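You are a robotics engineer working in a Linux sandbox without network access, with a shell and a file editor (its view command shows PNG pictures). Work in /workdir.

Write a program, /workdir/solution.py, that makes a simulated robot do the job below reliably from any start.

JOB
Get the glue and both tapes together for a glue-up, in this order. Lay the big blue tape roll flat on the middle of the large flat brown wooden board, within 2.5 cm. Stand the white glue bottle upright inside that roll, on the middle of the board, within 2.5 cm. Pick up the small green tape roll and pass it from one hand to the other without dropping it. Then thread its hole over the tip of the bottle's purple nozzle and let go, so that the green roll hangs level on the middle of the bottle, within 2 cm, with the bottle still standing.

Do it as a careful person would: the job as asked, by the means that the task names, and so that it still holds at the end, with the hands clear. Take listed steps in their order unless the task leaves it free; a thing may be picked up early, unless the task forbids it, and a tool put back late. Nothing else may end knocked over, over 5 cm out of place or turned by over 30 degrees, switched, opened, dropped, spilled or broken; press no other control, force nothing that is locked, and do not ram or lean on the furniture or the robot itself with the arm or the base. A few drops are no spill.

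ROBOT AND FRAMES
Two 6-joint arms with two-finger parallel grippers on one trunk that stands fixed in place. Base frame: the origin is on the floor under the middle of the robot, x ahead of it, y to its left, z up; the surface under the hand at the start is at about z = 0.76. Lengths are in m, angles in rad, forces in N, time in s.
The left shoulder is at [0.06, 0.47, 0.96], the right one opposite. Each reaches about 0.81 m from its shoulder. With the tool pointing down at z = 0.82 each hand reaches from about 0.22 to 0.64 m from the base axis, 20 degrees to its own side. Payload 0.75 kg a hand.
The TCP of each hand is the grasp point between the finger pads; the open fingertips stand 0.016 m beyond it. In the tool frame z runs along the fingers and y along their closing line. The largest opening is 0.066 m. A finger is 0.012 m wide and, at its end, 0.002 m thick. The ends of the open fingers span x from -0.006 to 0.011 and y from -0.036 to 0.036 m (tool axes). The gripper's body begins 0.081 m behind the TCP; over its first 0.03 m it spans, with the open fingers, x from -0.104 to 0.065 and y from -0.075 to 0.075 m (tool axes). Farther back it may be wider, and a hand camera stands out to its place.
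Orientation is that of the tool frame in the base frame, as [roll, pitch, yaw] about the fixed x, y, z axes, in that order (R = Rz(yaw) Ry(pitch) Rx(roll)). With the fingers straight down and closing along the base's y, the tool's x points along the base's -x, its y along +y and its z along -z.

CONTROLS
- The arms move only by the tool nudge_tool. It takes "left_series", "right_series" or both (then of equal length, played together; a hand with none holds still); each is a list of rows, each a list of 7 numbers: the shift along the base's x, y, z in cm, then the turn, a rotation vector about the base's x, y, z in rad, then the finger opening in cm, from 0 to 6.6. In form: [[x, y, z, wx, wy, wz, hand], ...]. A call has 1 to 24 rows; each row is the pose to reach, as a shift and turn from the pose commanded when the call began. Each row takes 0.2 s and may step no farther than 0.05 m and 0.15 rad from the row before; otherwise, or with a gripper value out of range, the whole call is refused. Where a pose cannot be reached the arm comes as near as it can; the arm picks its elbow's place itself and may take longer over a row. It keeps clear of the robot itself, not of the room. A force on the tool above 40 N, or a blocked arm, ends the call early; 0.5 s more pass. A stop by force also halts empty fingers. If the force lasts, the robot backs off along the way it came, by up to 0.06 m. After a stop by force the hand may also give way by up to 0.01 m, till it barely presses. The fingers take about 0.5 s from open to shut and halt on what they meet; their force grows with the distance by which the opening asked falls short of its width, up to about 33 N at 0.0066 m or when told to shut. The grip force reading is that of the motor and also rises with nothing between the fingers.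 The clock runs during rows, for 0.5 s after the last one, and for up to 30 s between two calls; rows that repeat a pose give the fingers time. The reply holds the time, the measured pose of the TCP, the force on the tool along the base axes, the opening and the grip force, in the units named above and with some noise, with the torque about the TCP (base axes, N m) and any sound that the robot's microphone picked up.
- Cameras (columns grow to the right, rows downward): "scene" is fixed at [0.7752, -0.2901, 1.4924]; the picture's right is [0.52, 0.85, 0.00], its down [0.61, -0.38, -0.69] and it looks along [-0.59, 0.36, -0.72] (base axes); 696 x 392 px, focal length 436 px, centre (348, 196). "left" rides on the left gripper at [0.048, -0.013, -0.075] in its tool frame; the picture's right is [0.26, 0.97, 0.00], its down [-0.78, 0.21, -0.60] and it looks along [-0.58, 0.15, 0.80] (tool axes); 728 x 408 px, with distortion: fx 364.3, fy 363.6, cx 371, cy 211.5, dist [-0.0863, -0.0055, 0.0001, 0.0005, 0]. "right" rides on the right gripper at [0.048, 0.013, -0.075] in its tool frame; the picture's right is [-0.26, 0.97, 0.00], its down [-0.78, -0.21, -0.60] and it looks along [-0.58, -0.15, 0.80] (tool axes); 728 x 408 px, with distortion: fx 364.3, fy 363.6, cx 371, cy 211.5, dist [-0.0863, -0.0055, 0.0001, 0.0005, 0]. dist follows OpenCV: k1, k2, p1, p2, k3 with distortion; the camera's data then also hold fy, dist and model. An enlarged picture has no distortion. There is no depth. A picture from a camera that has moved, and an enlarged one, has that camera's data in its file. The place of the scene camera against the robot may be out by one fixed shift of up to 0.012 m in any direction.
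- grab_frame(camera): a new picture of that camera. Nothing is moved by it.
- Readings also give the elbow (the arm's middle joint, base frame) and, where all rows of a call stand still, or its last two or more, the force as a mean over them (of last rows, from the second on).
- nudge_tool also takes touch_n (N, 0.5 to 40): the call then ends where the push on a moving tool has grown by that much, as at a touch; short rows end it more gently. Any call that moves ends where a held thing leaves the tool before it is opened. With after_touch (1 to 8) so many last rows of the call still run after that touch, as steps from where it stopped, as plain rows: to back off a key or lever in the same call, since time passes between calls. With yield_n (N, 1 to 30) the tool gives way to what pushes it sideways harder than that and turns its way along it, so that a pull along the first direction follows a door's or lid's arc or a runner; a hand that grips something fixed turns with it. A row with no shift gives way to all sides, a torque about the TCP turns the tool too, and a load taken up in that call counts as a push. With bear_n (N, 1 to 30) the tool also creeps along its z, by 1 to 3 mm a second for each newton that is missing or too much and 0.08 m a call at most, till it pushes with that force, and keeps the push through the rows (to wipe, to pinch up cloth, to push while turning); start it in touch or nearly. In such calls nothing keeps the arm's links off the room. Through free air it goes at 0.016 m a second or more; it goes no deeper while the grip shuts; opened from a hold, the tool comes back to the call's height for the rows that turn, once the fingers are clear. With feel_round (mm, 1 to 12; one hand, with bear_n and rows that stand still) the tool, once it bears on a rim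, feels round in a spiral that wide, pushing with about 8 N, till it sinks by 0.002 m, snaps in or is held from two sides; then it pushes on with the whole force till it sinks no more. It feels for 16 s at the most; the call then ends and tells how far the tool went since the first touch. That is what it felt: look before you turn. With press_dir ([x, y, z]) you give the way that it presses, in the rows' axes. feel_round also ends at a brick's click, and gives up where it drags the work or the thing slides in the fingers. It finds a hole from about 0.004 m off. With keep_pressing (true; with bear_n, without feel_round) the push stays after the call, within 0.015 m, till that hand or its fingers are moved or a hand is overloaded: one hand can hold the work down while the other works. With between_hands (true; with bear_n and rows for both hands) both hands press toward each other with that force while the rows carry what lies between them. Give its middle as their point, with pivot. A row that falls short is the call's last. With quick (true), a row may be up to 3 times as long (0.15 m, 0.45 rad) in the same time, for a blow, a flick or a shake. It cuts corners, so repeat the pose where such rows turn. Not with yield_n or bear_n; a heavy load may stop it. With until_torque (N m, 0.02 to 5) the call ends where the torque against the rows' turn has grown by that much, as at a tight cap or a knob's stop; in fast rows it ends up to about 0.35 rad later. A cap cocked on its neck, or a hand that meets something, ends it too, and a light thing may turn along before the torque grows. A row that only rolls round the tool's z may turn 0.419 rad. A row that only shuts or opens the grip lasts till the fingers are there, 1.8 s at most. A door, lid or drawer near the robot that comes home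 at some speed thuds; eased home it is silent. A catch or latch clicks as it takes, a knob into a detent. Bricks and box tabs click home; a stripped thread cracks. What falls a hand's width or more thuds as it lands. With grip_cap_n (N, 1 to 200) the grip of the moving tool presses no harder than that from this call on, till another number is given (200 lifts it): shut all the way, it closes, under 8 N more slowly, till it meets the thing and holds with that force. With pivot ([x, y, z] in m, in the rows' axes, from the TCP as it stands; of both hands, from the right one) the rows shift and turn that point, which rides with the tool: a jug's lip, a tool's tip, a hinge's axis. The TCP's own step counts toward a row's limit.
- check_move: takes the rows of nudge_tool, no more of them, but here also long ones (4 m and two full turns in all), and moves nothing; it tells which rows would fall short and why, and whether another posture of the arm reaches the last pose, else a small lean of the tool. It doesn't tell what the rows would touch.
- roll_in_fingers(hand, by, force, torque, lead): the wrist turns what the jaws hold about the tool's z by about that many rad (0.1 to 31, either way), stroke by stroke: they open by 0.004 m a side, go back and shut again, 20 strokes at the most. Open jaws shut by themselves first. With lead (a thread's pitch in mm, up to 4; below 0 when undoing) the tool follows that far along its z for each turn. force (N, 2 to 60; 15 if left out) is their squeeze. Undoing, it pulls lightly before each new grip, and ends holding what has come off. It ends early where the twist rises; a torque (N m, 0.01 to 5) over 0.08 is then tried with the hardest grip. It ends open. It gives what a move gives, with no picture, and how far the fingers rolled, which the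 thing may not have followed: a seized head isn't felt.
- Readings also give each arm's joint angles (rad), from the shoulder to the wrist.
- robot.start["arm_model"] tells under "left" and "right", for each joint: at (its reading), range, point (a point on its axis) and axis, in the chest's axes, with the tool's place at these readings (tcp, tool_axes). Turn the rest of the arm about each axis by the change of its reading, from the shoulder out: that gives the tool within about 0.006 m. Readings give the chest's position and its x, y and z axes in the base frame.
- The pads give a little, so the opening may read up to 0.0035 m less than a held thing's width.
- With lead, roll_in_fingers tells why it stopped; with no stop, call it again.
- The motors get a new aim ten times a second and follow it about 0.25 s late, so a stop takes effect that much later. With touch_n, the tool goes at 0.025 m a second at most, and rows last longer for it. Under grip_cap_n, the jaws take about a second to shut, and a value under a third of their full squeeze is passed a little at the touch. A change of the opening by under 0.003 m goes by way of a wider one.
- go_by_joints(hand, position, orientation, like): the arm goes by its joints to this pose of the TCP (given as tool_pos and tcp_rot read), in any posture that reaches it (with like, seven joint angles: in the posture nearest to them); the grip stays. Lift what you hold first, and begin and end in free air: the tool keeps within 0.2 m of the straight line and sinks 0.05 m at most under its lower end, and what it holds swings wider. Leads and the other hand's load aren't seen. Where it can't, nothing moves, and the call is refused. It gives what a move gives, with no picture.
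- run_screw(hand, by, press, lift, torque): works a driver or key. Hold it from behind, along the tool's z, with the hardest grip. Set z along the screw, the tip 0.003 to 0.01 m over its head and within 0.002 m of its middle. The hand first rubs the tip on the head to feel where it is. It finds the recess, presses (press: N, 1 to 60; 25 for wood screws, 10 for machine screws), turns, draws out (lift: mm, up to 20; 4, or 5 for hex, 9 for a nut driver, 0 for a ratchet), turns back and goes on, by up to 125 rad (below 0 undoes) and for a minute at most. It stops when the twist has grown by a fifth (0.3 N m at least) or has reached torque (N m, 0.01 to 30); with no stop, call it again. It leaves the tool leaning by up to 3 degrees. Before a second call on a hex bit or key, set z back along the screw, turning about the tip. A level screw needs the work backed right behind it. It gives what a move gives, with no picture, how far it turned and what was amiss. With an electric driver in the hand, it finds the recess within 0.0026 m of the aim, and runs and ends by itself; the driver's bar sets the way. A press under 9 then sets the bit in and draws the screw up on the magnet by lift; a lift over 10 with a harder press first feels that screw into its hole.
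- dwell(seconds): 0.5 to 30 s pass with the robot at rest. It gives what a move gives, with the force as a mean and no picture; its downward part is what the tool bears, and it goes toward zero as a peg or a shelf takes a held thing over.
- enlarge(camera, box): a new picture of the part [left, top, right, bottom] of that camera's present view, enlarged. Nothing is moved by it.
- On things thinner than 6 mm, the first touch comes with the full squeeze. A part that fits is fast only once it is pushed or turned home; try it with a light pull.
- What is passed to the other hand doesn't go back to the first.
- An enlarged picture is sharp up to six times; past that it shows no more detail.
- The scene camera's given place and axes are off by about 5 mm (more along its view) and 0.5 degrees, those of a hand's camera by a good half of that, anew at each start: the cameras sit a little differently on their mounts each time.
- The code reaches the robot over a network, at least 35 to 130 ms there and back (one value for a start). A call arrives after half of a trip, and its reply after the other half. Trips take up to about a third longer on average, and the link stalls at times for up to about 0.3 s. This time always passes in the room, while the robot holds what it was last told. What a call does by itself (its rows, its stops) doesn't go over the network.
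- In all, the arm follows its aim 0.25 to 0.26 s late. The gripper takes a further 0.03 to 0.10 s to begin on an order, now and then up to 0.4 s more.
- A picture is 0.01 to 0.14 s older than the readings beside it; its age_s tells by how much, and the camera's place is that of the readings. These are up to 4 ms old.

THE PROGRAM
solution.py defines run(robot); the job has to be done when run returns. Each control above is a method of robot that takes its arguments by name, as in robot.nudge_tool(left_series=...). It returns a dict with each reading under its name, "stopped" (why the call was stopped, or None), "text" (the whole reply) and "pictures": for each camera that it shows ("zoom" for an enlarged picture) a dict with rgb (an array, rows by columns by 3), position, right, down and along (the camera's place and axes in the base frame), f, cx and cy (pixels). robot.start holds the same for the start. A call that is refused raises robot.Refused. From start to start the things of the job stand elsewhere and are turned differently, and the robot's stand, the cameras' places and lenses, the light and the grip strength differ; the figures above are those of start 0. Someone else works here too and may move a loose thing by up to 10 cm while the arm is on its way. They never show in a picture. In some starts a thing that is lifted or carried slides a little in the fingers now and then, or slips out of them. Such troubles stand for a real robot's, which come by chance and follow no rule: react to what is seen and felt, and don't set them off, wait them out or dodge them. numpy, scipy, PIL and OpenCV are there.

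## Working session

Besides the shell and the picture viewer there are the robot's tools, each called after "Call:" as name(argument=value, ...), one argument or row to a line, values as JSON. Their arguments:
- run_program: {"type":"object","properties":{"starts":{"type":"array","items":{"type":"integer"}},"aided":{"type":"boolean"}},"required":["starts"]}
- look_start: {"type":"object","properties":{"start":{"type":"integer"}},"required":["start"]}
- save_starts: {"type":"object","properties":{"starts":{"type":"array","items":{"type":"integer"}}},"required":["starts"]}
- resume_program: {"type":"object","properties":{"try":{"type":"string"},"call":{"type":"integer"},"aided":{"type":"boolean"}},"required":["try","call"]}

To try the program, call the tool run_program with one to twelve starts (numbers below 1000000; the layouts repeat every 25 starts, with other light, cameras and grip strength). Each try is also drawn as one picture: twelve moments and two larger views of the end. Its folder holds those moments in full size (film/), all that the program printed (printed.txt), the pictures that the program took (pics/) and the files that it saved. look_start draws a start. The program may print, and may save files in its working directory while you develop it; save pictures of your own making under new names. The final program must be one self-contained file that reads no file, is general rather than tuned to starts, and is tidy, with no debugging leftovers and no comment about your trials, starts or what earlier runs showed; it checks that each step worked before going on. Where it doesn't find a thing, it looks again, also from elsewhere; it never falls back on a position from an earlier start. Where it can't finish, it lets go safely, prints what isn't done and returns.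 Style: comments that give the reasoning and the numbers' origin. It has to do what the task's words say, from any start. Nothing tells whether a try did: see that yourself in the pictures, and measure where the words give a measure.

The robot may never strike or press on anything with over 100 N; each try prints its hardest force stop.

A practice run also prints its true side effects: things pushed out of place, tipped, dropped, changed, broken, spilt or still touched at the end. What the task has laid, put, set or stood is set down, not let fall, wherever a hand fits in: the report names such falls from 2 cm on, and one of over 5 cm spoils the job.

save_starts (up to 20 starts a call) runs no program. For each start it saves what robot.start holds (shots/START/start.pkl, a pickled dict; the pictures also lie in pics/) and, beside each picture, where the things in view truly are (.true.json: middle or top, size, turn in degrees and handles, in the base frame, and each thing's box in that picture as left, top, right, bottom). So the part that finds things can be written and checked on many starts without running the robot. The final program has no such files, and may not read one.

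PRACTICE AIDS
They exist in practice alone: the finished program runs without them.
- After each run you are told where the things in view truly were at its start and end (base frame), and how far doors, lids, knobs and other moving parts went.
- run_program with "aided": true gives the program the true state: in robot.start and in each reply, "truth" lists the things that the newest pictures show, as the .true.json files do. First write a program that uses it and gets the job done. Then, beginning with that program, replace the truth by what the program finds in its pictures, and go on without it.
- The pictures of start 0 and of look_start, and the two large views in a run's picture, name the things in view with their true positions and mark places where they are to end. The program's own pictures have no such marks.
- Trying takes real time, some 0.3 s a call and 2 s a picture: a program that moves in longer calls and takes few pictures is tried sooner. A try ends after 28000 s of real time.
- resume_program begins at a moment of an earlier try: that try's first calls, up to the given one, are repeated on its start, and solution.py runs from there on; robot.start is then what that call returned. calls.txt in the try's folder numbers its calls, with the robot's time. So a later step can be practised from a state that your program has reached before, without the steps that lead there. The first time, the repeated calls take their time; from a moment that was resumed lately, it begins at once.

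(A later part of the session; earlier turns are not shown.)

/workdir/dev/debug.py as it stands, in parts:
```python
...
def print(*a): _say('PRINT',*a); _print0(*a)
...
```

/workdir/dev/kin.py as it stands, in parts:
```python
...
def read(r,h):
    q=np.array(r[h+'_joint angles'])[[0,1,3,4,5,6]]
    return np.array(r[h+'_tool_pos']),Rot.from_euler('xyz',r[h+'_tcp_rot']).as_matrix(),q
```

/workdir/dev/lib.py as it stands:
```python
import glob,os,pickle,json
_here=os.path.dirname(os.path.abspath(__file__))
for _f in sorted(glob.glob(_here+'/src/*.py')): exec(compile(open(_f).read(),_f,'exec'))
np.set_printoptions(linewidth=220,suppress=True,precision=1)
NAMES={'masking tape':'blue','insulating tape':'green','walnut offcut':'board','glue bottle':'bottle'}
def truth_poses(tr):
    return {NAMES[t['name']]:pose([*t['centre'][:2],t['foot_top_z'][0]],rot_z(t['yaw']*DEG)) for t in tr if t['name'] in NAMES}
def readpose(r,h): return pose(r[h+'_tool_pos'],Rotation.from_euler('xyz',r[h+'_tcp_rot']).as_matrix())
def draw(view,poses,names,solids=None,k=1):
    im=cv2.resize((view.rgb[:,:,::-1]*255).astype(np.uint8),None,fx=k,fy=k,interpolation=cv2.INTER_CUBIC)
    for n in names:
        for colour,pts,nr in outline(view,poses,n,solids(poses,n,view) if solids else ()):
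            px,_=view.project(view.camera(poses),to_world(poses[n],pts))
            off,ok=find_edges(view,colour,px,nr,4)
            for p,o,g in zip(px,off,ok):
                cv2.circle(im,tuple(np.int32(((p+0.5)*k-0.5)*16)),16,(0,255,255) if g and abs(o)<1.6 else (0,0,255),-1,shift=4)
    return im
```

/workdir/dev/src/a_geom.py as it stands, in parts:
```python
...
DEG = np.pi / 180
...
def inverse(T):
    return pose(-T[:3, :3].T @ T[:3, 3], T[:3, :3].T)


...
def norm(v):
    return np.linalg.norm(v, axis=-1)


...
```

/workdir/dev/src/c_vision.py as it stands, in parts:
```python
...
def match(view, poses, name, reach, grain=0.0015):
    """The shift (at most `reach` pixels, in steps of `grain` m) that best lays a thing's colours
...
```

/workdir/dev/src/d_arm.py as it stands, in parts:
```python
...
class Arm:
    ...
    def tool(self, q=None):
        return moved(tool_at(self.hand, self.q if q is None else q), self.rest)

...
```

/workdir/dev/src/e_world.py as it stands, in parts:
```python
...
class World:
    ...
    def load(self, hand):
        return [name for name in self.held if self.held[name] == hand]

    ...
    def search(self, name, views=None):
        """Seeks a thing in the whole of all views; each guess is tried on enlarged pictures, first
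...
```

Call:
run_program(
  starts=[7,1],
  aided=true,
)

```text
start 7: the program ran to its end; ended at 271 s after 226 calls; force stops 0; side effects: none; picture: runs/017_start7/film.png
truly, at the start (base frame, m): masking tape middle [0.019, -0.722, 0.772], turned -104.0 degrees; walnut offcut middle [0.003, -0.972, 0.77], turned -29.0 degrees; glue bottle middle [0.253, -0.839, 0.847], turned -99.0 degrees; insulating tape middle [-0.222, -0.694, 0.769], turned -21.0 degrees
truly, at the end (base frame, m): masking tape middle [0.004, -0.972, 0.792], turned -107.0 degrees; walnut offcut middle [0.003, -0.972, 0.77], turned -29.0 degrees; glue bottle middle [0.003, -0.973, 0.867], turned -151.0 degrees; insulating tape middle [0.003, -0.972, 0.91], turned -44.0 degrees; polishing cloth middle [-0.221, -0.966, 0.768], its own corners [[-0.09, -0.905, 0.761], [-0.241, -0.984, 0.761], [-0.35, -1.008, 0.761], [-0.209, -1.104, 0.761]], 70% lying open; guitar end jack plug middle [-0.18, -1.1, 0.767], turned 89.0 degrees; red test probe middle [0.044, -1.125, 0.765], turned 180.0 degrees; black test probe middle [0.194, -1.125, 0.765], turned 180.0 degrees; pencil middle [0.305, -1.045, 0.764], turned -171.0 degrees; bench brush middle [0.319, -0.968, 0.783], turned 180.0 degrees
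truly, parts that move: meter dial turns from 0 (shut) to 110 (open) degrees: 0 at the start, 0 to 0 on the way, 0 at the end; tools drawer slides from 0 (shut) to 400 (open) mm: 0 at the start, 0 to 0 on the way, 0 at the end
The job is done.
looks 54 calls 226 real 426

start 1: the program ran to its end; ended at 233 s after 222 calls; force stops 0; side effects: none; picture: runs/017_start1/film.png
truly, at the start (base frame, m): masking tape middle [0.291, -0.036, 0.772], turned -114.0 degrees; walnut offcut middle [0.542, -0.026, 0.77], turned 83.0 degrees; glue bottle middle [0.437, 0.079, 0.847], turned -8.0 degrees; insulating tape middle [0.324, -0.263, 0.769], turned 5.0 degrees; polishing cloth middle [0.516, -0.27, 0.768], its own corners [[0.455, -0.14, 0.761], [0.534, -0.291, 0.761], [0.558, -0.399, 0.761], [0.654, -0.259, 0.761]], 70% lying open; guitar end jack plug middle [0.65, -0.23, 0.767], turned 179.0 degrees; bench brush middle [0.518, 0.269, 0.783], turned -90.0 degrees
truly, at the end (base frame, m): masking tape middle [0.541, -0.025, 0.792], turned -177.0 degrees; walnut offcut middle [0.542, -0.026, 0.77], turned 83.0 degrees; glue bottle middle [0.542, -0.023, 0.867], turned 0.0 degrees; insulating tape middle [0.543, -0.023, 0.91], turned -115.0 degrees; black test probe middle [0.675, 0.145, 0.765], turned -90.0 degrees; pencil middle [0.595, 0.255, 0.764], turned -81.0 degrees; red test probe middle [0.675, -0.005, 0.765], turned -90.0 degrees; bench brush middle [0.518, 0.269, 0.783], turned -90.0 degrees; maple test block middle [0.61, 0.4, 0.795], turned -78.0 degrees; meter dial middle [0.892, 0.07, 0.799], turned to 0.0 degrees (shut 0.0, open 110.0); guitar end jack plug middle [0.65, -0.23, 0.767], turned 179.0 degrees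; multimeter middle [0.91, 0.07, 0.777], turned -90.0 degrees; wiping cloth middle [0.765, 0.395, 0.761], its own corners [[0.691, 0.49, 0.761], [0.67, 0.321, 0.761], [0.839, 0.3, 0.761], [0.86, 0.469, 0.761]], 100% lying open; polishing cloth middle [0.516, -0.27, 0.768], its own corners [[0.455, -0.14, 0.761], [0.534, -0.291, 0.761], [0.558, -0.399, 0.761], [0.654, -0.259, 0.761]], 70% lying open; amp end jack plug middle [0.72, -0.23, 0.767], turned 178.0 degrees; black test lead middle [0.902, 0.189, 0.762]
truly, parts that move: meter dial turns from 0 (shut) to 110 (open) degrees: 0 at the start, 0 to 0 on the way, 0 at the end
The job is done.
looks 52 calls 222 real 426
```

```bash
cd /workdir; cat > dev/summ.py <<'E'
import sys,glob,re,pickle,numpy as np
for r in sorted(glob.glob('/workdir/runs/%03d_*'%int(sys.argv[1])),key=lambda r:int(r.split('start')[1])):
    try: L=open(r+'/trace.txt').read().splitlines()
    except: print(r,'no trace'); continue
    ev=[];n=0;big=0
    for l in L[4:]:
        m=re.match(r'  look (\d+)',l)
        if m:
            n=int(m[1])
            for v in re.findall(r' [lr]\[([^\]]*)\]',l):
                v=np.array(v.split(),float)
                if np.linalg.norm(v[:3])>9 or np.linalg.norm(v[3:])>2.2: ev.append('%d:corr%.0f/%.1f'%(n,np.linalg.norm(v[:3]),np.linalg.norm(v[3:])))
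        elif re.match(r'\s*(PRINT|STOP|SOUND|doubt|search|JUMP|park)',l): ev.append('%d:%s'%(n,l.strip().split('|')[0][:110].replace('PRINT ','').replace('Trying again: ','!')))
        elif l.startswith('take'): w=l.split(); ev.append('%s%s%s'%(w[1][0].upper(),w[2][:3],w[4]))
        elif 'glide miss' in l:
            v=np.array(l.split('[')[1].strip(']').split(),float)
            if np.linalg.norm(v[:3])>6: ev.append('%d:miss%.0f'%(n,np.linalg.norm(v[:3])))
    seat=[l for l in L if 'seat[' in l]
    print(r.split('/')[-1],'n=%d'%n,' '.join(ev),'||',re.search(r'lean \S+',seat[-1])[0] if seat and 'lean' in seat[-1] else '',seat[-1].split('|')[-1] if seat else '')
E
python3 dev/summ.py 17; grep -h anchor runs/017*/trace.txt; tail -32 runs/017_start1/trace.txt | cut -c1-250
```

```text
017_start1 n=52 Rblu30 9:doubt right 11:doubt right 13:doubt right 15:doubt right Rbot45 22:miss10 Rgre0 Lgre91 52:The job is done. || lean 2.4/3   seat[  0.9   0.6 120. ] tip[2.3 0.8]
017_start7 n=54 Rblu0 Rbot60 Rgre0 31:park right green c115 32:corr14/4.4 Lgre15 Rgre90 54:The job is done. || lean 2.6/2   seat[ -0.4   1.3 120.2] tip[0.2 2.4]
   anchor right [0. 5. 0. 0. 0. 0.] bias [0. 0. 0. 0. 0. 0.]
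   anchor left [ 6. -7.  6. -2. -1.  2.] bias [ 5.  1. -1. -2.  4.  2.]
   anchor right [  0.  -3. -10.  -2.   6.   2.] bias [ 0. -5. -4.  4. -0. -3.]
   anchor left [ -3.   9. -11.   2.   5.   0.] bias [ 2.  2. -3. -4.  3.  1.]
   anchor right [ 0.  1. -1.  0.  5.  2.] bias [0. 0. 0. 0. 0. 0.]
   anchor right [-0. -1. -4.  0.  0.  0.] bias [ 0.  2. -2. -1. -0.  3.]
   anchor left [  4. -11.   7.   0.  -3.   0.] bias [ 3.  2.  1. -8.  1.  5.]
   anchor left [ 2. -9. -5.  3.  0.  0.] bias [0. 0. 0. 0. 0. 0.]
   anchor left [ 3. -8.  7. -2. -3.  0.] bias [-1. -3.  4. -4. -1. -1.]
   anchor left [-2. -7.  5. -2.  0. -5.] bias [-2. -1.  2. -4. -3. -1.]
   anchor left [ 2.  6. -9.  0.  2. -2.] bias [-2. -1.  3. -6. -4. -1.]
   anchor right [ 1. -2. -4.  0.  2.  0.] bias [ 0.  0. -1.  5.  1. -2.]
   anchor left [-2. -9. -8.  4.  6.  4.] bias [-2.  2.  0. -4. -2. -1.]
   anchor right [-2. -9. -3.  2.  2.  0.] bias [ 1.  2.  3.  2. -1.  1.]
   anchor right [ 5.  3. -4.  2.  5.  0.] bias [0. 0. 0. 0. 0. 0.]
  look 34 c137 t133 s.gre=185/186 l.gre=202/203 r.gre=183/189 | gre[-0.1  0.7  0.7] lean 0.2/0 |  | 
  look 35 c142 t138 s.gre=187/188 l.gre=200/212 r.gre=152/160 | gre[-0.  -0.  -0.1] lean 0.2/0 |  | grip[ 15. -19.  20.] w13.7
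hand_over  c142
   anchor right [-0. -1. -4.  0.  0.  0.] bias [ 0.  2. -2. -1. -0.  3.]
  look 36 c148 t151 s.gre=167/181 l.gre=155/156 r.gre=155/159 | gre[ 0.1  0.5 -0.7] lean 0.7/1 | r[-1.1 -1.5  0.2 -0.4 -0.2 -0.1] | grip[ 15. -19.  20.] w13.7
take left green tilt 91 q[0.91, 0.68, 1.8, -0.8, -1.08, -1.12] c148
   anchor left [  4. -11.   7.   0.  -3.   0.] bias [ 3.  2.  1. -8.  1.  5.]
  look 37 c155 t163 s.gre=167/183 l.gre=60/77 r.gre=152/158 | gre[-0.1 -0.9 -1.3] lean 0.7/0 | l[ 1.9 -4.3 -1.1  0.1  0.2  0.2] | grip[ 15. -18.  20.] w13.7
  look 38 c159 t167 s.gre=72/85 l.gre=62/85 r.gre=154/160 | gre[-0.1 -0.8 -1.3] lean 0.7/0 |  | grip[ 15. -18.  20.] w13.7
   glide miss [-1.6 -0.2 -1.3  4.3 -4.7 -3. ]
  look 39 c164 t171 s.gre=62/65 l.gre=77/85 r.gre=113/125 | gre[-0.1 -1.1 -1.4] lean 0.4/0 | l[ 1.   4.3 -1.5 -0.  -0.4 -0.1] | grip[ 15. -19.  20.] w13.7
   glide miss [ 1.4  0.5  1.6 -2.5  1.7  1.9]
  look 40 c168 t173 s.gre=33/44 l.gre=74/85 r.gre=100/109 | gre[-0.2 -1.3 -1.7] lean 0.5/0 |  | grip[ 15. -18.  20.] w13.7
  look 41 c174 t182 s.gre=133/155 l.gre=54/60 r.gre=209/228 | gre[ 0.1 -1.3 -2. ] lean 1.3/2 | r[-0.6 -2.4 -1.5 -0.4  0.1  0. ] | grip[-32. -20.   7.] w18.4
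watch right c174
set_down left green c178
  look 42 c181 t193 s.blu=148/149 s.gre=51/57 s.boa=69/90 s.bot=104/121 l.gre=45/62 r.blu=185/191 r.boa=71/93 r.bot=85/109 | blu[ 0.8 -0.2 -0.3] lean 0.4/0 | r[0.6 5.  2.4 0.7 0.  0.4] | grip[-32. -20.   8.] w18.4
   anchor left [ 2. -9. -5.  3.  0.  0.] bias [0. 0. 0. 0. 0. 0.]
  look 43 c186 t200 s.gre=110/125 s.bot=33/40 l.gre=54/61 l.bot=144/168 r.gre=163/168 r.bot=74/100 | gre[-0.2  0.1 -0.5] lean 6.0/6 | l[-1.5  0.2  0.7 -0.7  0.5  0. ] | grip[-29. -19.   9.] w18.4 seat[ -1.2   7.7 186. ] tip[-3.4 -5.1]
  look 44 c190 t203 s.gre=125/129 s.bot=34/42 l.gre=43/61 l.bot=153/175 r.gre=148/162 r.bot=72/102 | gre[-0.4  1.  -0.6] lean 0.3/0 |  | grip[-28. -19.   9.] w18.4 seat[  0.8  -0.4 191.9] tip[ 0.1 -0.6]
   glide miss [-0.7 -1.4 -2.1  2.4 -9.5  1.7]
  look 45 c194 t206 s.gre=144/146 s.bot=47/52 l.gre=41/61 l.bot=54/68 r.gre=175/181 r.bot=60/88 | gre[ 0.5  0.5 -0.8] lean 0.3/0 |  | grip[-28. -19.   9.] w18.4 seat[ -0.3  -0.8 154.7] tip[-0.2 -0.1]
  look 46 c198 t210 s.gre=143/145 s.bot=43/50 l.gre=41/61 l.bot=55/69 r.gre=176/181 r.bot=65/88 | gre[-0.3  0.5 -1. ] lean 0.2/0 |  | grip[-27. -19.   9.] w18.4 seat[ -1.1  -0.8 156.5] tip[ 0.  -0.4]
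  look 47 c202 t213 s.gre=142/145 s.bot=45/51 l.gre=42/61 l.bot=52/67 r.gre=175/182 r.bot=66/90 | gre[ 0.4  0.8 -1.1] lean 0.3/1 |  | grip[-27. -19.   9.] w18.4 seat[ -0.3  -0.5 156.4] tip[ 0.4 -0.3]
  look 48 c206 t216 s.gre=130/137 s.bot=65/65 l.gre=43/61 l.bot=28/51 r.gre=168/170 r.bot=54/77 | gre[ 0.3  0.7 -0.2] lean 0.4/1 |  | grip[-28. -19.   9.] w18.4 seat[  0.4  -0.5 133.3] tip[0.3 0.1]
  look 49 c210 t220 s.gre=118/126 s.bot=72/77 l.gre=42/61 l.bot=43/49 r.gre=159/162 r.bot=51/80 | gre[ 0.8  0.7 -0.9] lean 0.2/0 |  | grip[-28. -19.   9.] w18.4 seat[ -1.1   2.5 124.6] tip[ 0.  -0.3]
   glide miss [ 0.8  0.1  2.1 -0.3 -3.5 -0.7]
  look 50 c214 t223 s.gre=110/121 s.bot=75/81 l.gre=43/62 l.bot=40/50 r.gre=154/160 r.bot=52/80 | gre[0.2 0.5 0.1] lean 0.2/0 |  | grip[-28. -18.   9.] w18.4 seat[  0.3   2.3 121.6] tip[-0.1 -0.3]
let_go left green q[0.5, 1.02, 1.11, -1.24, -1.15, -0.63] c214
  look 51 c219 t231 s.gre=157/162 s.bot=94/121 l.gre=71/85 l.bot=77/106 r.gre=148/167 r.bot=46/80 | gre[-0.3  0.8 -0.5] lean 2.4/3 | l[-0.7  0.1  0.2  0.3 -0.   0.2] |  seat[  0.9   0.6 120. ] tip[2.3 0.8]
  look 52 c222 t231 s.blu=140/142 s.gre=118/122 s.boa=35/44 s.bot=83/107 l.blu=105/109 l.gre=62/73 l.boa=21/22 l.bot=75/108 r.blu=187/193 r.gre=136/140 r.boa=77/93 r.bot=40/69 | blu[ 0.7 -0.3 -0.3] lean 0.3/0 |  | 
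PRINT The job is done.
```

Call:
run_program(
  starts=[2,6,8,9,10,12,13,14,15,16,17,18],
  aided=true,
)

```text
start 2: the program ran to its end; ended at 297 s after 262 calls; force stops 0; side effects: none; picture: runs/018_start2/film.png
truly, at the start (base frame, m): masking tape middle [0.479, 0.542, 0.772], turned 46.0 degrees; walnut offcut middle [0.696, 0.639, 0.77], turned -112.0 degrees; glue bottle middle [0.45, 0.668, 0.847], turned 121.0 degrees; insulating tape middle [0.73, 0.313, 0.769], turned -1.0 degrees
truly, at the end (base frame, m): masking tape middle [0.698, 0.64, 0.792], turned -29.0 degrees; walnut offcut middle [0.696, 0.639, 0.77], turned -112.0 degrees; glue bottle middle [0.7, 0.64, 0.867], turned 105.0 degrees; insulating tape middle [0.699, 0.639, 0.91], turned -12.0 degrees; bench brush middle [0.53, 0.839, 0.783], turned -45.0 degrees; pencil middle [0.594, 0.884, 0.764], turned -36.0 degrees; red test probe middle [0.834, 0.757, 0.765], turned -45.0 degrees; black test probe middle [0.728, 0.863, 0.765], turned -45.0 degrees; polishing cloth middle [0.91, 0.457, 0.768], its own corners [[0.774, 0.506, 0.761], [0.936, 0.455, 0.761], [1.031, 0.395, 0.761], [0.999, 0.563, 0.761]], 70% lying open; maple test block middle [0.502, 0.997, 0.795], turned -33.0 degrees; guitar end jack plug middle [0.975, 0.58, 0.767], turned -136.0 degrees
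truly, parts that move: tools drawer slides from 0 (shut) to 400 (open) mm: 0 at the start, 0 to 0 on the way, 0 at the end; meter dial turns from 0 (shut) to 110 (open) degrees: 0 at the start, 0 to 0 on the way, 0 at the end
Trying again: something has moved
The job is done.
looks 66 calls 262 real 602

start 6: the program ran to its end; ended at 218 s after 232 calls; force stops 0; side effects: none; picture: runs/018_start6/film.png
truly, at the start (base frame, m): masking tape middle [0.306, -0.019, 0.772], turned -18.0 degrees; walnut offcut middle [0.483, -0.079, 0.77], turned -167.0 degrees; glue bottle middle [0.448, 0.087, 0.847], turned 77.0 degrees; insulating tape middle [0.32, -0.17, 0.769], turned -13.0 degrees; bench brush middle [0.518, 0.169, 0.783], turned -90.0 degrees; polishing cloth middle [0.516, -0.37, 0.768], its own corners [[0.455, -0.24, 0.761], [0.534, -0.391, 0.761], [0.558, -0.499, 0.761], [0.654, -0.359, 0.761]], 70% lying open
truly, at the end (base frame, m): masking tape middle [0.485, -0.078, 0.792], turned -37.0 degrees; walnut offcut middle [0.483, -0.079, 0.77], turned -167.0 degrees; glue bottle middle [0.485, -0.077, 0.867], turned 61.0 degrees; insulating tape middle [0.485, -0.077, 0.91], turned -53.0 degrees; bench brush middle [0.518, 0.169, 0.783], turned -90.0 degrees; pencil middle [0.595, 0.155, 0.764], turned -81.0 degrees; black test probe middle [0.675, 0.045, 0.765], turned -90.0 degrees; red test probe middle [0.675, -0.105, 0.765], turned -90.0 degrees; maple test block middle [0.61, 0.3, 0.795], turned -78.0 degrees; polishing cloth middle [0.516, -0.37, 0.768], its own corners [[0.455, -0.24, 0.761], [0.534, -0.391, 0.761], [0.558, -0.499, 0.761], [0.654, -0.359, 0.761]], 70% lying open; guitar end jack plug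 middle [0.65, -0.33, 0.767], turned 179.0 degrees
truly, parts that move: meter dial turns from 0 (shut) to 110 (open) degrees: 0 at the start, 0 to 0 on the way, 0 at the end
The job is done.
looks 51 calls 232 real 585

start 8: the program ran to its end; ended at 240 s after 246 calls; force stops 0; side effects: none; picture: runs/018_start8/film.png
truly, at the start (base frame, m): masking tape middle [0.296, 0.015, 0.772], turned -155.0 degrees; walnut offcut middle [0.516, 0.091, 0.77], turned 8.0 degrees; glue bottle middle [0.297, 0.196, 0.847], turned -24.0 degrees; insulating tape middle [0.259, -0.181, 0.769], turned 124.0 degrees; bench brush middle [0.518, 0.319, 0.783], turned -90.0 degrees; pencil middle [0.595, 0.305, 0.764], turned -81.0 degrees; maple test block middle [0.61, 0.45, 0.795], turned -78.0 degrees; polishing cloth middle [0.516, -0.22, 0.768], its own corners [[0.456, -0.09, 0.761], [0.534, -0.241, 0.761], [0.559, -0.349, 0.761], [0.654, -0.209, 0.761]], 70% lying open
truly, at the end (base frame, m): masking tape middle [0.517, 0.091, 0.792], turned -142.0 degrees; walnut offcut middle [0.516, 0.091, 0.77], turned 8.0 degrees; glue bottle middle [0.517, 0.091, 0.867], turned 30.0 degrees; insulating tape middle [0.516, 0.092, 0.91], turned -16.0 degrees; bench brush middle [0.518, 0.319, 0.783], turned -90.0 degrees; pencil middle [0.595, 0.305, 0.764], turned -81.0 degrees; black test probe middle [0.675, 0.195, 0.765], turned -90.0 degrees; red test probe middle [0.675, 0.045, 0.765], turned -90.0 degrees; maple test block middle [0.61, 0.45, 0.795], turned -78.0 degrees; polishing cloth middle [0.516, -0.22, 0.768], its own corners [[0.456, -0.09, 0.761], [0.534, -0.241, 0.761], [0.559, -0.349, 0.761], [0.654, -0.209, 0.761]],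 70% lying open; wiping cloth middle [0.765, 0.445, 0.761], its own corners [[0.691, 0.54, 0.761], [0.67, 0.371, 0.761], [0.839, 0.35, 0.761], [0.86, 0.519, 0.761]], 100% lying open; guitar end jack plug middle [0.65, -0.179, 0.767], turned 179.0 degrees; guitar neck middle [0.539, -0.457, 0.787], turned -90.0 degrees
truly, parts that move: meter dial turns from 0 (shut) to 110 (open) degrees: 0 at the start, 0 to 0 on the way, 0 at the end
Trying again: something has moved
The job is done.
looks 55 calls 246 real 593

start 9: the program ran to its end; ended at 214 s after 211 calls; force stops 0; side effects: none; picture: runs/018_start9/film.png
truly, at the start (base frame, m): masking tape middle [0.256, 0.082, 0.772], turned -159.0 degrees; walnut offcut middle [0.465, -0.047, 0.77], turned 81.0 degrees; glue bottle middle [0.368, 0.121, 0.847], turned -95.0 degrees; insulating tape middle [0.332, -0.282, 0.769], turned 145.0 degrees; bench brush middle [0.518, 0.269, 0.783], turned -90.0 degrees; pencil middle [0.595, 0.255, 0.764], turned -81.0 degrees; polishing cloth middle [0.516, -0.27, 0.768], its own corners [[0.455, -0.14, 0.761], [0.534, -0.291, 0.761], [0.558, -0.399, 0.761], [0.654, -0.259, 0.761]], 70% lying open
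truly, at the end (base frame, m): masking tape middle [0.465, -0.047, 0.792], turned 113.0 degrees; walnut offcut middle [0.465, -0.047, 0.77], turned 81.0 degrees; glue bottle middle [0.465, -0.046, 0.867], turned -118.0 degrees; insulating tape middle [0.463, -0.046, 0.91], turned 60.0 degrees; bench brush middle [0.518, 0.269, 0.783], turned -90.0 degrees; polishing cloth middle [0.516, -0.27, 0.768], its own corners [[0.455, -0.14, 0.761], [0.534, -0.291, 0.761], [0.558, -0.399, 0.761], [0.654, -0.259, 0.761]], 70% lying open; red test probe middle [0.675, -0.005, 0.765], turned -90.0 degrees; pencil middle [0.595, 0.255, 0.764], turned -81.0 degrees; black test probe middle [0.675, 0.145, 0.765], turned -90.0 degrees; guitar end jack plug middle [0.65, -0.23, 0.767], turned 179.0 degrees
The job is done.
looks 45 calls 211 real 528

start 10: the program ran to its end; ended at 414 s after 440 calls; force stops 0; side effects: none; picture: runs/018_start10/film.png
truly, at the start (base frame, m): masking tape middle [0.303, 0.0, 0.772], turned 94.0 degrees; walnut offcut middle [0.5, -0.031, 0.77], turned -43.0 degrees; glue bottle middle [0.405, 0.151, 0.847], turned -48.0 degrees; insulating tape middle [0.309, -0.235, 0.769], turned -96.0 degrees; polishing cloth middle [0.516, -0.27, 0.768], its own corners [[0.456, -0.14, 0.761], [0.534, -0.291, 0.761], [0.559, -0.399, 0.761], [0.654, -0.259, 0.761]], 70% lying open; bench brush middle [0.518, 0.269, 0.783], turned -90.0 degrees; pencil middle [0.595, 0.255, 0.764], turned -81.0 degrees; guitar end jack plug middle [0.65, -0.229, 0.767], turned 179.0 degrees
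truly, at the end (base frame, m): masking tape middle [0.498, -0.03, 0.792], turned 66.0 degrees; walnut offcut middle [0.5, -0.031, 0.77], turned -43.0 degrees; glue bottle middle [0.5, -0.029, 0.867], turned -105.0 degrees; insulating tape middle [0.5, -0.029, 0.91], turned -113.0 degrees; polishing cloth middle [0.516, -0.27, 0.768], its own corners [[0.456, -0.14, 0.761], [0.534, -0.291, 0.761], [0.559, -0.399, 0.761], [0.654, -0.259, 0.761]], 70% lying open; red test probe middle [0.675, -0.005, 0.765], turned -90.0 degrees; bench brush middle [0.518, 0.269, 0.783], turned -90.0 degrees; pencil middle [0.595, 0.255, 0.764], turned -81.0 degrees; black test probe middle [0.675, 0.145, 0.765], turned -90.0 degrees; guitar end jack plug middle [0.65, -0.229, 0.767], turned 179.0 degrees; amp end jack plug middle [0.72, -0.23, 0.767], turned 178.0 degrees
truly, parts that move: meter dial turns from 0 (shut) to 110 (open) degrees: 0 at the start, 0 to 0 on the way, 0 at the end
Trying again: something has moved
The job is done.
looks 115 calls 440 real 827

start 12: the program ran to its end; ended at 201 s after 211 calls; force stops 0; side effects: none; picture: runs/018_start12/film.png
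truly, at the start (base frame, m): masking tape middle [0.308, -0.059, 0.772], turned 89.0 degrees; walnut offcut middle [0.471, -0.097, 0.77], turned -73.0 degrees; glue bottle middle [0.41, 0.118, 0.847], turned -98.0 degrees; insulating tape middle [0.315, -0.272, 0.769], turned 59.0 degrees; bench brush middle [0.518, 0.169, 0.783], turned -90.0 degrees; pencil middle [0.595, 0.155, 0.764], turned -81.0 degrees; maple test block middle [0.61, 0.3, 0.795], turned -78.0 degrees; polishing cloth middle [0.516, -0.37, 0.768], its own corners [[0.456, -0.24, 0.761], [0.534, -0.391, 0.761], [0.559, -0.499, 0.761], [0.654, -0.359, 0.761]], 70% lying open
truly, at the end (base frame, m): masking tape middle [0.471, -0.096, 0.792], turned 64.0 degrees; walnut offcut middle [0.471, -0.097, 0.77], turned -73.0 degrees; glue bottle middle [0.473, -0.096, 0.867], turned -121.0 degrees; insulating tape middle [0.472, -0.096, 0.91], turned 16.0 degrees; polishing cloth middle [0.516, -0.37, 0.768], its own corners [[0.456, -0.24, 0.761], [0.534, -0.391, 0.761], [0.559, -0.499, 0.761], [0.654, -0.359, 0.761]], 70% lying open; bench brush middle [0.518, 0.169, 0.783], turned -90.0 degrees; pencil middle [0.595, 0.155, 0.764], turned -81.0 degrees; guitar end jack plug middle [0.65, -0.329, 0.767], turned 179.0 degrees; black test probe middle [0.675, 0.045, 0.765], turned -90.0 degrees; red test probe middle [0.675, -0.105, 0.765], turned -90.0 degrees; guitar neck middle [0.539, -0.607, 0.787], turned -90.0 degrees; amp end jack plug middle [0.72, -0.33, 0.767], turned 178.0 degrees; maple test block middle [0.61, 0.3, 0.795], turned -78.0 degrees
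truly, parts that move: meter dial turns from 0 (shut) to 110 (open) degrees: 0 at the start, 0 to 0 on the way, 0 at the end
The job is done.
looks 49 calls 211 real 527

start 13: the program ran to its end; ended at 212 s after 218 calls; force stops 0; side effects: none; picture: runs/018_start13/film.png
truly, at the start (base frame, m): masking tape middle [0.297, -0.152, 0.772], turned -15.0 degrees; walnut offcut middle [0.473, -0.099, 0.77], turned -112.0 degrees; glue bottle middle [0.382, 0.078, 0.847], turned -154.0 degrees; insulating tape middle [0.373, -0.344, 0.769], turned -33.0 degrees; bench brush middle [0.518, 0.169, 0.783], turned -90.0 degrees; polishing cloth middle [0.516, -0.37, 0.768], its own corners [[0.456, -0.24, 0.761], [0.534, -0.391, 0.761], [0.559, -0.499, 0.761], [0.654, -0.359, 0.761]], 70% lying open; pencil middle [0.595, 0.155, 0.764], turned -81.0 degrees
truly, at the end (base frame, m): masking tape middle [0.474, -0.098, 0.792], turned -48.0 degrees; walnut offcut middle [0.473, -0.099, 0.77], turned -112.0 degrees; glue bottle middle [0.476, -0.098, 0.867], turned -121.0 degrees; insulating tape middle [0.474, -0.097, 0.91], turned -94.0 degrees; bench brush middle [0.518, 0.169, 0.783], turned -90.0 degrees; pencil middle [0.595, 0.155, 0.764], turned -81.0 degrees; red test probe middle [0.675, -0.105, 0.765], turned -90.0 degrees; black test probe middle [0.675, 0.045, 0.765], turned -90.0 degrees; polishing cloth middle [0.516, -0.37, 0.768], its own corners [[0.456, -0.24, 0.761], [0.534, -0.391, 0.761], [0.559, -0.499, 0.761], [0.654, -0.359, 0.761]], 70% lying open; maple test block middle [0.61, 0.3, 0.795], turned -78.0 degrees; guitar end jack plug middle [0.65, -0.329, 0.767], turned 179.0 degrees
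truly, parts that move: meter dial turns from 0 (shut) to 110 (open) degrees: 0 at the start, 0 to 0 on the way, 0 at the end
The job is done.
looks 47 calls 218 real 549

start 14: the program ran to its end; ended at 239 s after 229 calls; force stops 0; side effects: none; picture: runs/018_start14/film.png
truly, at the start (base frame, m): masking tape middle [0.262, -0.052, 0.772], turned 60.0 degrees; walnut offcut middle [0.491, 0.035, 0.77], turned 152.0 degrees; glue bottle middle [0.291, 0.104, 0.847], turned 7.0 degrees; insulating tape middle [0.312, -0.283, 0.769], turned -56.0 degrees; bench brush middle [0.518, 0.269, 0.783], turned -90.0 degrees; polishing cloth middle [0.516, -0.27, 0.768], its own corners [[0.456, -0.14, 0.761], [0.534, -0.291, 0.761], [0.559, -0.399, 0.761], [0.654, -0.259, 0.761]], 70% lying open
truly, at the end (base frame, m): masking tape middle [0.492, 0.034, 0.792], turned 135.0 degrees; walnut offcut middle [0.491, 0.035, 0.77], turned 152.0 degrees; glue bottle middle [0.493, 0.035, 0.867], turned -1.0 degrees; insulating tape middle [0.493, 0.036, 0.91], turned 174.0 degrees; bench brush middle [0.518, 0.269, 0.783], turned -90.0 degrees; pencil middle [0.595, 0.255, 0.764], turned -81.0 degrees; black test probe middle [0.675, 0.145, 0.765], turned -90.0 degrees; maple test block middle [0.61, 0.4, 0.795], turned -78.0 degrees; red test probe middle [0.675, -0.005, 0.765], turned -90.0 degrees; wiping cloth middle [0.765, 0.395, 0.761], its own corners [[0.691, 0.49, 0.761], [0.67, 0.321, 0.761], [0.839, 0.3, 0.761], [0.86, 0.469, 0.761]], 100% lying open; meter dial middle [0.892, 0.07, 0.799], turned to 0.0 degrees (shut 0.0, open 110.0); black test lead middle [0.902, 0.189, 0.762]; guitar end jack plug middle [0.65,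 -0.229, 0.767], turned 179.0 degrees; multimeter middle [0.91, 0.07, 0.777], turned -90.0 degrees
truly, parts that move: guitar volume knob turns from 0 (shut) to 270 (open) degrees: 270 at the start, 270 to 270 on the way, 270 at the end; inner tone knob turns from 0 (shut) to 270 (open) degrees: 135 at the start, 135 to 135 on the way, 135 at the end; outer tone knob turns from 0 (shut) to 270 (open) degrees: 270 at the start, 270 to 270 on the way, 270 at the end; meter dial turns from 0 (shut) to 110 (open) degrees: 0 at the start, 0 to 0 on the way, 0 at the end
The job is done.
looks 63 calls 229 real 588

start 15: the program ran to its end; ended at 296 s after 295 calls; force stops 0; side effects: none; picture: runs/018_start15/film.png
truly, at the start (base frame, m): masking tape middle [0.327, -0.054, 0.772], turned 153.0 degrees; walnut offcut middle [0.509, 0.043, 0.77], turned -98.0 degrees; glue bottle middle [0.332, 0.095, 0.847], turned 34.0 degrees; insulating tape middle [0.276, -0.193, 0.769], turned -16.0 degrees; bench brush middle [0.518, 0.269, 0.783], turned -90.0 degrees; pencil middle [0.595, 0.255, 0.764], turned -81.0 degrees; maple test block middle [0.61, 0.4, 0.795], turned -78.0 degrees; polishing cloth middle [0.516, -0.27, 0.768], its own corners [[0.456, -0.14, 0.761], [0.534, -0.291, 0.761], [0.559, -0.399, 0.761], [0.654, -0.259, 0.761]], 70% lying open; black test probe middle [0.675, 0.145, 0.765], turned -90.0 degrees
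truly, at the end (base frame, m): masking tape middle [0.511, 0.043, 0.792], turned 173.0 degrees; walnut offcut middle [0.509, 0.043, 0.77], turned -98.0 degrees; glue bottle middle [0.512, 0.044, 0.867], turned 15.0 degrees; insulating tape middle [0.512, 0.044, 0.91], turned 179.0 degrees; bench brush middle [0.518, 0.269, 0.783], turned -90.0 degrees; pencil middle [0.595, 0.255, 0.764], turned -81.0 degrees; black test probe middle [0.675, 0.145, 0.765], turned -90.0 degrees; maple test block middle [0.61, 0.4, 0.795], turned -78.0 degrees; polishing cloth middle [0.516, -0.27, 0.768], its own corners [[0.456, -0.14, 0.761], [0.534, -0.291, 0.761], [0.559, -0.399, 0.761], [0.654, -0.259, 0.761]], 70% lying open; red test probe middle [0.675, -0.005, 0.765], turned -90.0 degrees; guitar neck middle [0.539, -0.507, 0.787], turned -90.0 degrees; guitar end jack plug middle [0.65, -0.229, 0.767], turned 179.0 degrees; wiping cloth middle [0.765, 0.395, 0.761], its own corners [[0.691, 0.49, 0.761], [0.67, 0.321, 0.761], [0.839, 0.3, 0.761], [0.86, 0.469, 0.761]], 100% lying open; amp end jack plug middle [0.72, -0.23, 0.767], turned 178.0 degrees; meter dial middle [0.892, 0.07, 0.799], turned to 0.0 degrees (shut 0.0, open 110.0)
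truly, parts that move: guitar volume knob turns from 0 (shut) to 270 (open) degrees: 270 at the start, 270 to 270 on the way, 270 at the end; inner tone knob turns from 0 (shut) to 270 (open) degrees: 135 at the start, 135 to 135 on the way, 135 at the end; outer tone knob turns from 0 (shut) to 270 (open) degrees: 270 at the start, 270 to 270 on the way, 270 at the end; meter dial turns from 0 (shut) to 110 (open) degrees: 0 at the start, 0 to 0 on the way, 0 at the end
The job is done.
looks 64 calls 295 real 702

start 16: the program ran to its end; ended at 269 s after 257 calls; force stops 0; side effects: none; picture: runs/018_start16/film.png
truly, at the start (base frame, m): masking tape middle [0.289, -0.093, 0.772], turned 78.0 degrees; walnut offcut middle [0.506, -0.099, 0.77], turned 12.0 degrees; glue bottle middle [0.427, 0.108, 0.847], turned -10.0 degrees; insulating tape middle [0.329, -0.374, 0.769], turned 169.0 degrees; bench brush middle [0.518, 0.169, 0.783], turned -90.0 degrees; pencil middle [0.595, 0.155, 0.764], turned -81.0 degrees
truly, at the end (base frame, m): masking tape middle [0.506, -0.1, 0.792], turned 73.0 degrees; walnut offcut middle [0.506, -0.099, 0.77], turned 12.0 degrees; glue bottle middle [0.506, -0.099, 0.867], turned -122.0 degrees; insulating tape middle [0.506, -0.098, 0.91], turned 108.0 degrees; bench brush middle [0.518, 0.169, 0.783], turned -90.0 degrees; pencil middle [0.595, 0.155, 0.764], turned -81.0 degrees; red test probe middle [0.675, -0.105, 0.765], turned -90.0 degrees; black test probe middle [0.675, 0.045, 0.765], turned -90.0 degrees; polishing cloth middle [0.516, -0.37, 0.768], its own corners [[0.455, -0.24, 0.761], [0.534, -0.391, 0.761], [0.558, -0.499, 0.761], [0.654, -0.359, 0.761]],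 70% lying open; guitar end jack plug middle [0.65, -0.33, 0.767], turned 179.0 degrees; maple test block middle [0.61, 0.3, 0.795], turned -78.0 degrees
truly, parts that move: meter dial turns from 0 (shut) to 110 (open) degrees: 0 at the start, 0 to 0 on the way, 0 at the end
Trying again: something has moved
The job is done.
looks 65 calls 257 real 648

start 17: the program ran to its end; ended at 265 s after 277 calls; force stops 0; side effects: none; picture: runs/018_start17/film.png
truly, at the start (base frame, m): masking tape middle [0.291, -0.166, 0.772], turned 3.0 degrees; walnut offcut middle [0.474, -0.166, 0.77], turned -88.0 degrees; glue bottle middle [0.322, -0.013, 0.847], turned -24.0 degrees; insulating tape middle [0.3, -0.512, 0.769], turned 129.0 degrees; bench brush middle [0.518, 0.069, 0.783], turned -90.0 degrees; pencil middle [0.595, 0.055, 0.764], turned -81.0 degrees; maple test block middle [0.61, 0.2, 0.795], turned -78.0 degrees
truly, at the end (base frame, m): masking tape middle [0.475, -0.166, 0.792], turned -32.0 degrees; walnut offcut middle [0.474, -0.166, 0.77], turned -88.0 degrees; glue bottle middle [0.475, -0.164, 0.867], turned 15.0 degrees; insulating tape middle [0.475, -0.163, 0.91], turned 90.0 degrees; bench brush middle [0.518, 0.069, 0.783], turned -90.0 degrees; pencil middle [0.595, 0.055, 0.764], turned -81.0 degrees; black test probe middle [0.675, -0.055, 0.765], turned -90.0 degrees; maple test block middle [0.61, 0.2, 0.795], turned -78.0 degrees; red test probe middle [0.675, -0.205, 0.765], turned -90.0 degrees; wiping cloth middle [0.765, 0.195, 0.761], its own corners [[0.691, 0.29, 0.761], [0.67, 0.121, 0.761], [0.839, 0.1, 0.761], [0.86, 0.269, 0.761]], 100% lying open
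truly, parts that move: press ram slides from 0 (shut) to 56 (open) mm: -0 at the start, -0 to -0 on the way, -0 at the end; press lever turns from 0 (shut) to 112 (open) degrees: -0 at the start, -0 to -0 on the way, -0 at the end; meter dial turns from 0 (shut) to 110 (open) degrees: 0 at the start, 0 to 0 on the way, 0 at the end
The job is done.
looks 62 calls 277 real 664

start 18: the program ran to its end; ended at 230 s after 228 calls; force stops 0; side effects: none; picture: runs/018_start18/film.png
truly, at the start (base frame, m): masking tape middle [0.272, -0.028, 0.772], turned -131.0 degrees; walnut offcut middle [0.467, -0.045, 0.77], turned -106.0 degrees; glue bottle middle [0.424, 0.163, 0.847], turned -42.0 degrees; insulating tape middle [0.352, -0.306, 0.769], turned -90.0 degrees; bench brush middle [0.518, 0.269, 0.783], turned -90.0 degrees; pencil middle [0.595, 0.255, 0.764], turned -81.0 degrees; maple test block middle [0.61, 0.4, 0.795], turned -78.0 degrees; black test probe middle [0.675, 0.145, 0.765], turned -90.0 degrees; polishing cloth middle [0.516, -0.27, 0.768], its own corners [[0.456, -0.14, 0.761], [0.534, -0.291, 0.761], [0.559, -0.399, 0.761], [0.654, -0.259, 0.761]], 70% lying open
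truly, at the end (base frame, m): masking tape middle [0.469, -0.045, 0.792], turned -144.0 degrees; walnut offcut middle [0.467, -0.045, 0.77], turned -106.0 degrees; glue bottle middle [0.47, -0.046, 0.867], turned -105.0 degrees; insulating tape middle [0.468, -0.045, 0.91], turned -139.0 degrees; polishing cloth middle [0.516, -0.27, 0.768], its own corners [[0.456, -0.14, 0.761], [0.534, -0.291, 0.761], [0.559, -0.399, 0.761], [0.654, -0.259, 0.761]], 70% lying open; red test probe middle [0.675, -0.005, 0.765], turned -90.0 degrees; bench brush middle [0.518, 0.269, 0.783], turned -90.0 degrees; pencil middle [0.595, 0.255, 0.764], turned -81.0 degrees; guitar end jack plug middle [0.65, -0.229, 0.767], turned 179.0 degrees; black test probe middle [0.675, 0.145, 0.765], turned -90.0 degrees
truly, parts that move: guitar volume knob turns from 0 (shut) to 270 (open) degrees: 270 at the start, 270 to 270 on the way, 270 at the end
The job is done.
looks 50 calls 228 real 607
```

```bash
cd /workdir; cp -r dev/src dev/src_v2; python3 dev/summ.py 18 | sed 's/doubt left/dL/g; s/doubt right/dR/g'
```

```text
018_start2 n=66 Lblu30 Lbot60 Lgre30 29:search green c107 32:!something has moved Lgre45 40:park left green c148 41:corr9/3.3 Rgre15 Lgre90 66:The job is done. || lean 3.0/3   seat[  0.    0.9 120.2] tip[0.2 2.8]
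018_start6 n=51 Rblu15 5:corr12/1.9 Rbot45 18:miss11 Rgre0 Lgre90 51:The job is done. || lean 2.3/2   seat[  0.    0.9 119.9] tip[0.  2.3]
018_start8 n=55 Lblu15 8:dR Lbot60 16:search bottle c72 Rgre0 31:search green c139 34:!something has moved 34:dL Rgre0 38:dL Lgre89 55:The job is done. || lean 5.0/5   seat[ -0.2  -1.8 120.2] tip[ 0.1 -5. ]
018_start9 n=45 Rblu15 Rbot45 18:miss10 Rgre0 Lgre89 45:The job is done. || lean 4.8/5   seat[  0.2   1.8 119.9] tip[-0.   4.7]
018_start10 n=115 Rblu15 5:search blue c28 8:!something has moved Rblu15 13:dR Lbot60 Rgre0 Lgre90 Lgre95 66:dL 66:dR 69:dL 69:dR Lgre95 81:dR 90:dL 90:dR 93:dL 93:dR 96:dL 96:dR 99:dL 99:dR 102:dL 102:dR 105:dL 105:dR 115:The job is done. || lean 0.4/1   seat[  0.3   0.3 119.8] tip[0.5 0.1]
018_start12 n=49 Rblu0 Rbot45 18:miss11 Rgre0 Lgre90 38:dL 40:dL 42:dL 49:The job is done. || lean 3.0/3   seat[ -0.1   1.1 120.2] tip[-0.4  2.8]
018_start13 n=47 Rblu15 Rbot60 18:miss8 Rgre0 Lgre89 47:The job is done. || lean 4.0/4   seat[ -0.3   1.4 120. ] tip[-0.8  3.8]
018_start14 n=63 Lblu15 Rbot45 18:dR 21:miss9 Rgre0 Lgre90 40:dL 40:dR 43:dL 43:dR 46:dL 46:dR 49:dL 49:dR 52:dL 52:dR 55:dL 55:dR 63:The job is done. || lean 3.9/4   seat[  0.2   1.4 120.1] tip[-0.1  3.9]
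018_start15 n=64 Lblu15 Rbot45 18:miss9 Rgre0 Lgre90 Lgre96 64:The job is done. || lean 0.8/0   seat[ -0.    0.5 119.9] tip[-0.3 -0.6]
018_start16 n=65 Rblu0 5:search blue c30 8:!something has moved Rblu15 Rbot60 23:miss10 Rgre0 Lgre90 42:dL 42:dR 45:dL 45:dR 48:dL 48:dR 51:dL 51:dR 55:dL 55:dR 65:The job is done. || lean 0.9/1   seat[ -0.3  -0.4 120. ] tip[-0.6 -0.5]
018_start17 n=62 Rblu15 Rbot60 Rgre0 Lgre91 Lgre95 51:dL 62:The job is done. || lean 3.4/4   seat[ -0.4  -1.5 120.2] tip[-0.4 -3.5]
018_start18 n=50 Rblu15 Lbot60 Rgre0 Lgre90 50:The job is done. || lean 4.5/4   seat[  0.3   1.4 119.7] tip[0.2 4.3]
```

```bash
cd /workdir && cat > dev/an12.py <<'E'
import sys; sys.path.insert(0,'dev')
from lib import *
for r in sorted(sum([glob.glob('runs/%03d_*'%int(a)) for a in sys.argv[1:]],[])):
    L=[e for e in pickle.load(open(r+'/log.pkl','rb')) if e['names']==('green','bottle')]
    for p,a,b in zip(L,L[1:],L[2:]):
        if 'green' in a['held'] and 'green' not in b['held']:
            h=a['held']['green']; B=inverse(a['poses']['bottle']); tool=B@a['poses'][h]; s=-np.sign(tool[1,2]); f=np.array([s,s,1])
            o=lambda e:(lambda G:'%s%s'%((1000*G[:3,3]*f).round(1),(G[:2,2]*s/DEG).round(1)))(inverse(e['poses']['bottle'])@e['poses']['green'])
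            grip=inverse(a['poses']['green'])@a['poses'][h]
            print(r[5:].ljust(12),'az %3.0f'%(np.arcsin(tool[0,2]*s)/DEG),'tip r %.1f'%(1000*norm(grip[:2,3])-16),'pitch %.1f'%(np.arcsin(grip[2,2])/DEG),o(p),o(a),'->',o(b),b['truth']['green']['tilt'],'yaw %.0f'%((b['truth']['green']['yaw']-b['truth']['bottle']['yaw'])%360))
E
python3 dev/an12.py 17 18; grep -n "look 6[3-9]\|look 9[0-3]" runs/018_start10/trace.txt | cut -c1-220; grep "look 4[0-3]" runs/018_start14/trace.txt | cut -c1-220
```

```text
017_start1   az   2 tip r 17.4 pitch 2.3 [ -1.1   2.5 124.6][ 0.  -0.3] [  0.3   2.4 121.6][-0.1 -0.3] -> [  0.5   0.5 120. ][2.3 0.8] 3 yaw 245
017_start7   az   1 tip r 19.6 pitch 0.2 [ -0.6   2.7 125.5][ 0.3 -0.3] [ -0.3   1.5 120.8][0.1 0. ] -> [ -0.4   0.9 120.3][0.2 2.4] 2 yaw 107
018_start10  az  -2 tip r 20.6 pitch -0.0 [ -0.1   2.  125.3][ 0.1 -0.2] [  0.4   2.5 121.4][ 0.2 -0. ] -> [  0.1   0.9 119.8][-0.1  5. ] 5 yaw 343
018_start10  az  -1 tip r 19.6 pitch -1.5 [  0.    1.7 125. ][-0.1 -0.1] [  0.3   1.4 120.6][ 0.2 -0.2] -> [  0.2   1.  119.7][0.2 5.1] 5 yaw 343
018_start10  az  -1 tip r 19.6 pitch -1.4 [ -0.2   2.8 125.6][ 0.2 -0.1] [  0.1   1.8 120.9][0.1 0. ] -> [  0.2   0.3 119.8][0.5 0.1] 1 yaw 352
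018_start12  az  -2 tip r 21.8 pitch -0.3 [  0.1   2.5 125.1][ 0.3 -0.1] [ -0.1   2.  121.4][0.3 0.2] -> [ -0.    0.6 120.3][-0.4  2.8] 3 yaw 137
018_start13  az   1 tip r 18.5 pitch -0.7 [ -1.2   2.6 125.5][-0.  -0.1] [ -0.1   1.1 120.7][-0.4 -0. ] -> [ -0.1   0.8 120. ][-0.8  3.8] 4 yaw 27
018_start14  az   1 tip r 18.9 pitch 0.3 [ -0.7   2.7 123.3][ 0.2 -0.2] [ -0.1   1.9 121.2][0.1 0.3] -> [  0.2   0.7 120.1][-0.1  3.9] 4 yaw 175
018_start15  az  -3 tip r 16.4 pitch -0.4 [  0.2   2.1 124.4][0.1 0.4] [  0.    2.3 121.2][-0.2  0.2] -> [  0.2   0.6 119.9][0.1 5.9] 6 yaw 161
018_start15  az   1 tip r 19.5 pitch -0.5 [  1.2   1.8 125.8][0.2 0.4] [ -0.2   0.5 120.3][-0.1  0.1] -> [  0.    0.6 119.9][-0.3 -0.6] 0 yaw 164
018_start16  az   2 tip r 21.0 pitch 0.3 [ -0.    2.8 123.8][ 0.3 -0.5] [  0.3   0.1 120.2][ 0.3 -0.1] -> [  0.2   0.3 120. ][0.6 0.5] 1 yaw 230
018_start17  az  -0 tip r 17.5 pitch -0.2 [ -0.6   2.3 123.2][ 0.4 -0.4] [  0.4   0.9 121. ][0.1 0.4] -> [  0.3   0.7 120.1][0.2 5.3] 5 yaw 85
018_start17  az   0 tip r 18.0 pitch 1.7 [  0.1   2.4 124.3][0.2 0. ] [  0.3   2.3 121.6][0.3 0.1] -> [  0.4   0.9 120.2][0.4 3.5] 4 yaw 75
018_start18  az  -1 tip r 21.5 pitch 0.4 [ -0.3   2.9 124.9][ 0.5 -0.1] [  0.4   1.6 120.9][0. 0.] -> [  0.3   0.7 119.7][0.2 4.3] 4 yaw 326
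018_start2   az   0 tip r 22.4 pitch -0.6 [ -0.5   2.1 125.7][-0.2  0.1] [ -0.1   1.2 120.7][0.1 0.2] -> [  0.    0.5 120.2][0.2 2.8] 3 yaw 243
018_start6   az  -2 tip r 18.4 pitch -0.2 [  0.1   1.  124.7][-0.1  0.1] [  0.2   1.8 121.1][-0.2  0.3] -> [  0.    0.5 119.9][0.  2.3] 2 yaw 246
018_start8   az   0 tip r 19.8 pitch 0.2 [  1.2   2.  124.7][-0. -0.] [  0.2   2.  121.3][-0.2  0. ] -> [  0.2   1.  120.2][-0.1  5. ] 5 yaw 314
018_start9   az  -1 tip r 17.5 pitch -0.4 [ -1.3   1.9 125.9][ 0.2 -0.3] [  0.1   2.  120.9][ 0.3 -0.1] -> [  0.2   1.  119.9][-0.   4.7] 5 yaw 178
112:  look 63 c288 t271 s.gre=268/269 l.gre=84/86 r.gre=195/213 | gre[-0.2  0.   1. ] lean 5.1/5 |  | 
113:  look 64 c293 t276 s.gre=257/257 l.gre=77/85 r.gre=168/184 | gre[-0.2 -0.   1. ] lean 5.1/5 |  | 
115:  look 65 c298 t282 s.gre=254/262 l.gre=56/66 r.gre=195/244 | gre[-1.4  0.2  0.9] lean 6.7/7 |  | grip[-36.   3.  10.] w18.2
119:  look 66 c303 t286 s.blu=193/196 s.gre=161/163 s.boa=73/79 s.bot=80/100 l.blu=18/21 l.gre=64/64 l.boa=2/2 l.bot=113/121 r.blu=178/182 r.gre=68/107 r.boa=101/108 r.bot=83/98 | blu[-0.4  0.2 -0.6] lean 0.5/0 |  | grip
123:  look 69 c308 t290 s.gre=207/209 s.bot=103/128 l.gre=64/64 l.bot=146/159 r.gre=44/115 r.bot=90/103 | gre[-1.  -0.5 -1.4] lean 0.4/0 | r[ 0.2  0.   0.9  0.2 -0.2  0.1] | grip[-35.   3.  10.] w18.2 seat[  0.1   2.7 19
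158:  look 90 c387 t360 s.blu=192/196 s.gre=160/161 s.boa=74/80 s.bot=78/100 l.blu=20/24 l.gre=65/65 l.boa=2/2 l.bot=123/142 r.blu=178/183 r.gre=72/113 r.boa=102/108 r.bot=84/100 | blu[-0.5  0.2 -0.5] lean 0.5/0 | r[-0.3
161:  look 93 c392 t364 s.gre=206/207 s.bot=108/129 l.gre=65/65 l.bot=140/150 r.gre=44/114 r.bot=88/103 | gre[-1.1  0.1 -0.8] lean 0.3/1 |  | grip[-33.  13.  10.] w18.4 seat[ -0.1   1.7 189.7] tip[ 0.3 -0.4]
  look 40 c184 t187 s.blu=158/160 s.gre=79/90 s.boa=79/85 s.bot=58/69 l.gre=57/65 r.blu=0/1 r.gre=217/220 r.boa=0/2 r.bot=27/33 | blu[-0.4 -0.  -0.3] lean 0.1/0 |  | grip[-24. -28.   9.] w18.0
  look 43 c189 t194 s.gre=190/193 s.bot=80/93 l.gre=43/66 l.bot=159/176 r.gre=52/121 r.bot=88/101 | gre[-0.2 -0.9  0.5] lean 0.2/0 | l[ 0.4 -0.7  2.9 -0.5  0.1  0.1] r[-0.9  0.3 -0.3 -0.3 -0.1  0.1] | grip[-23. -27.   9.
```

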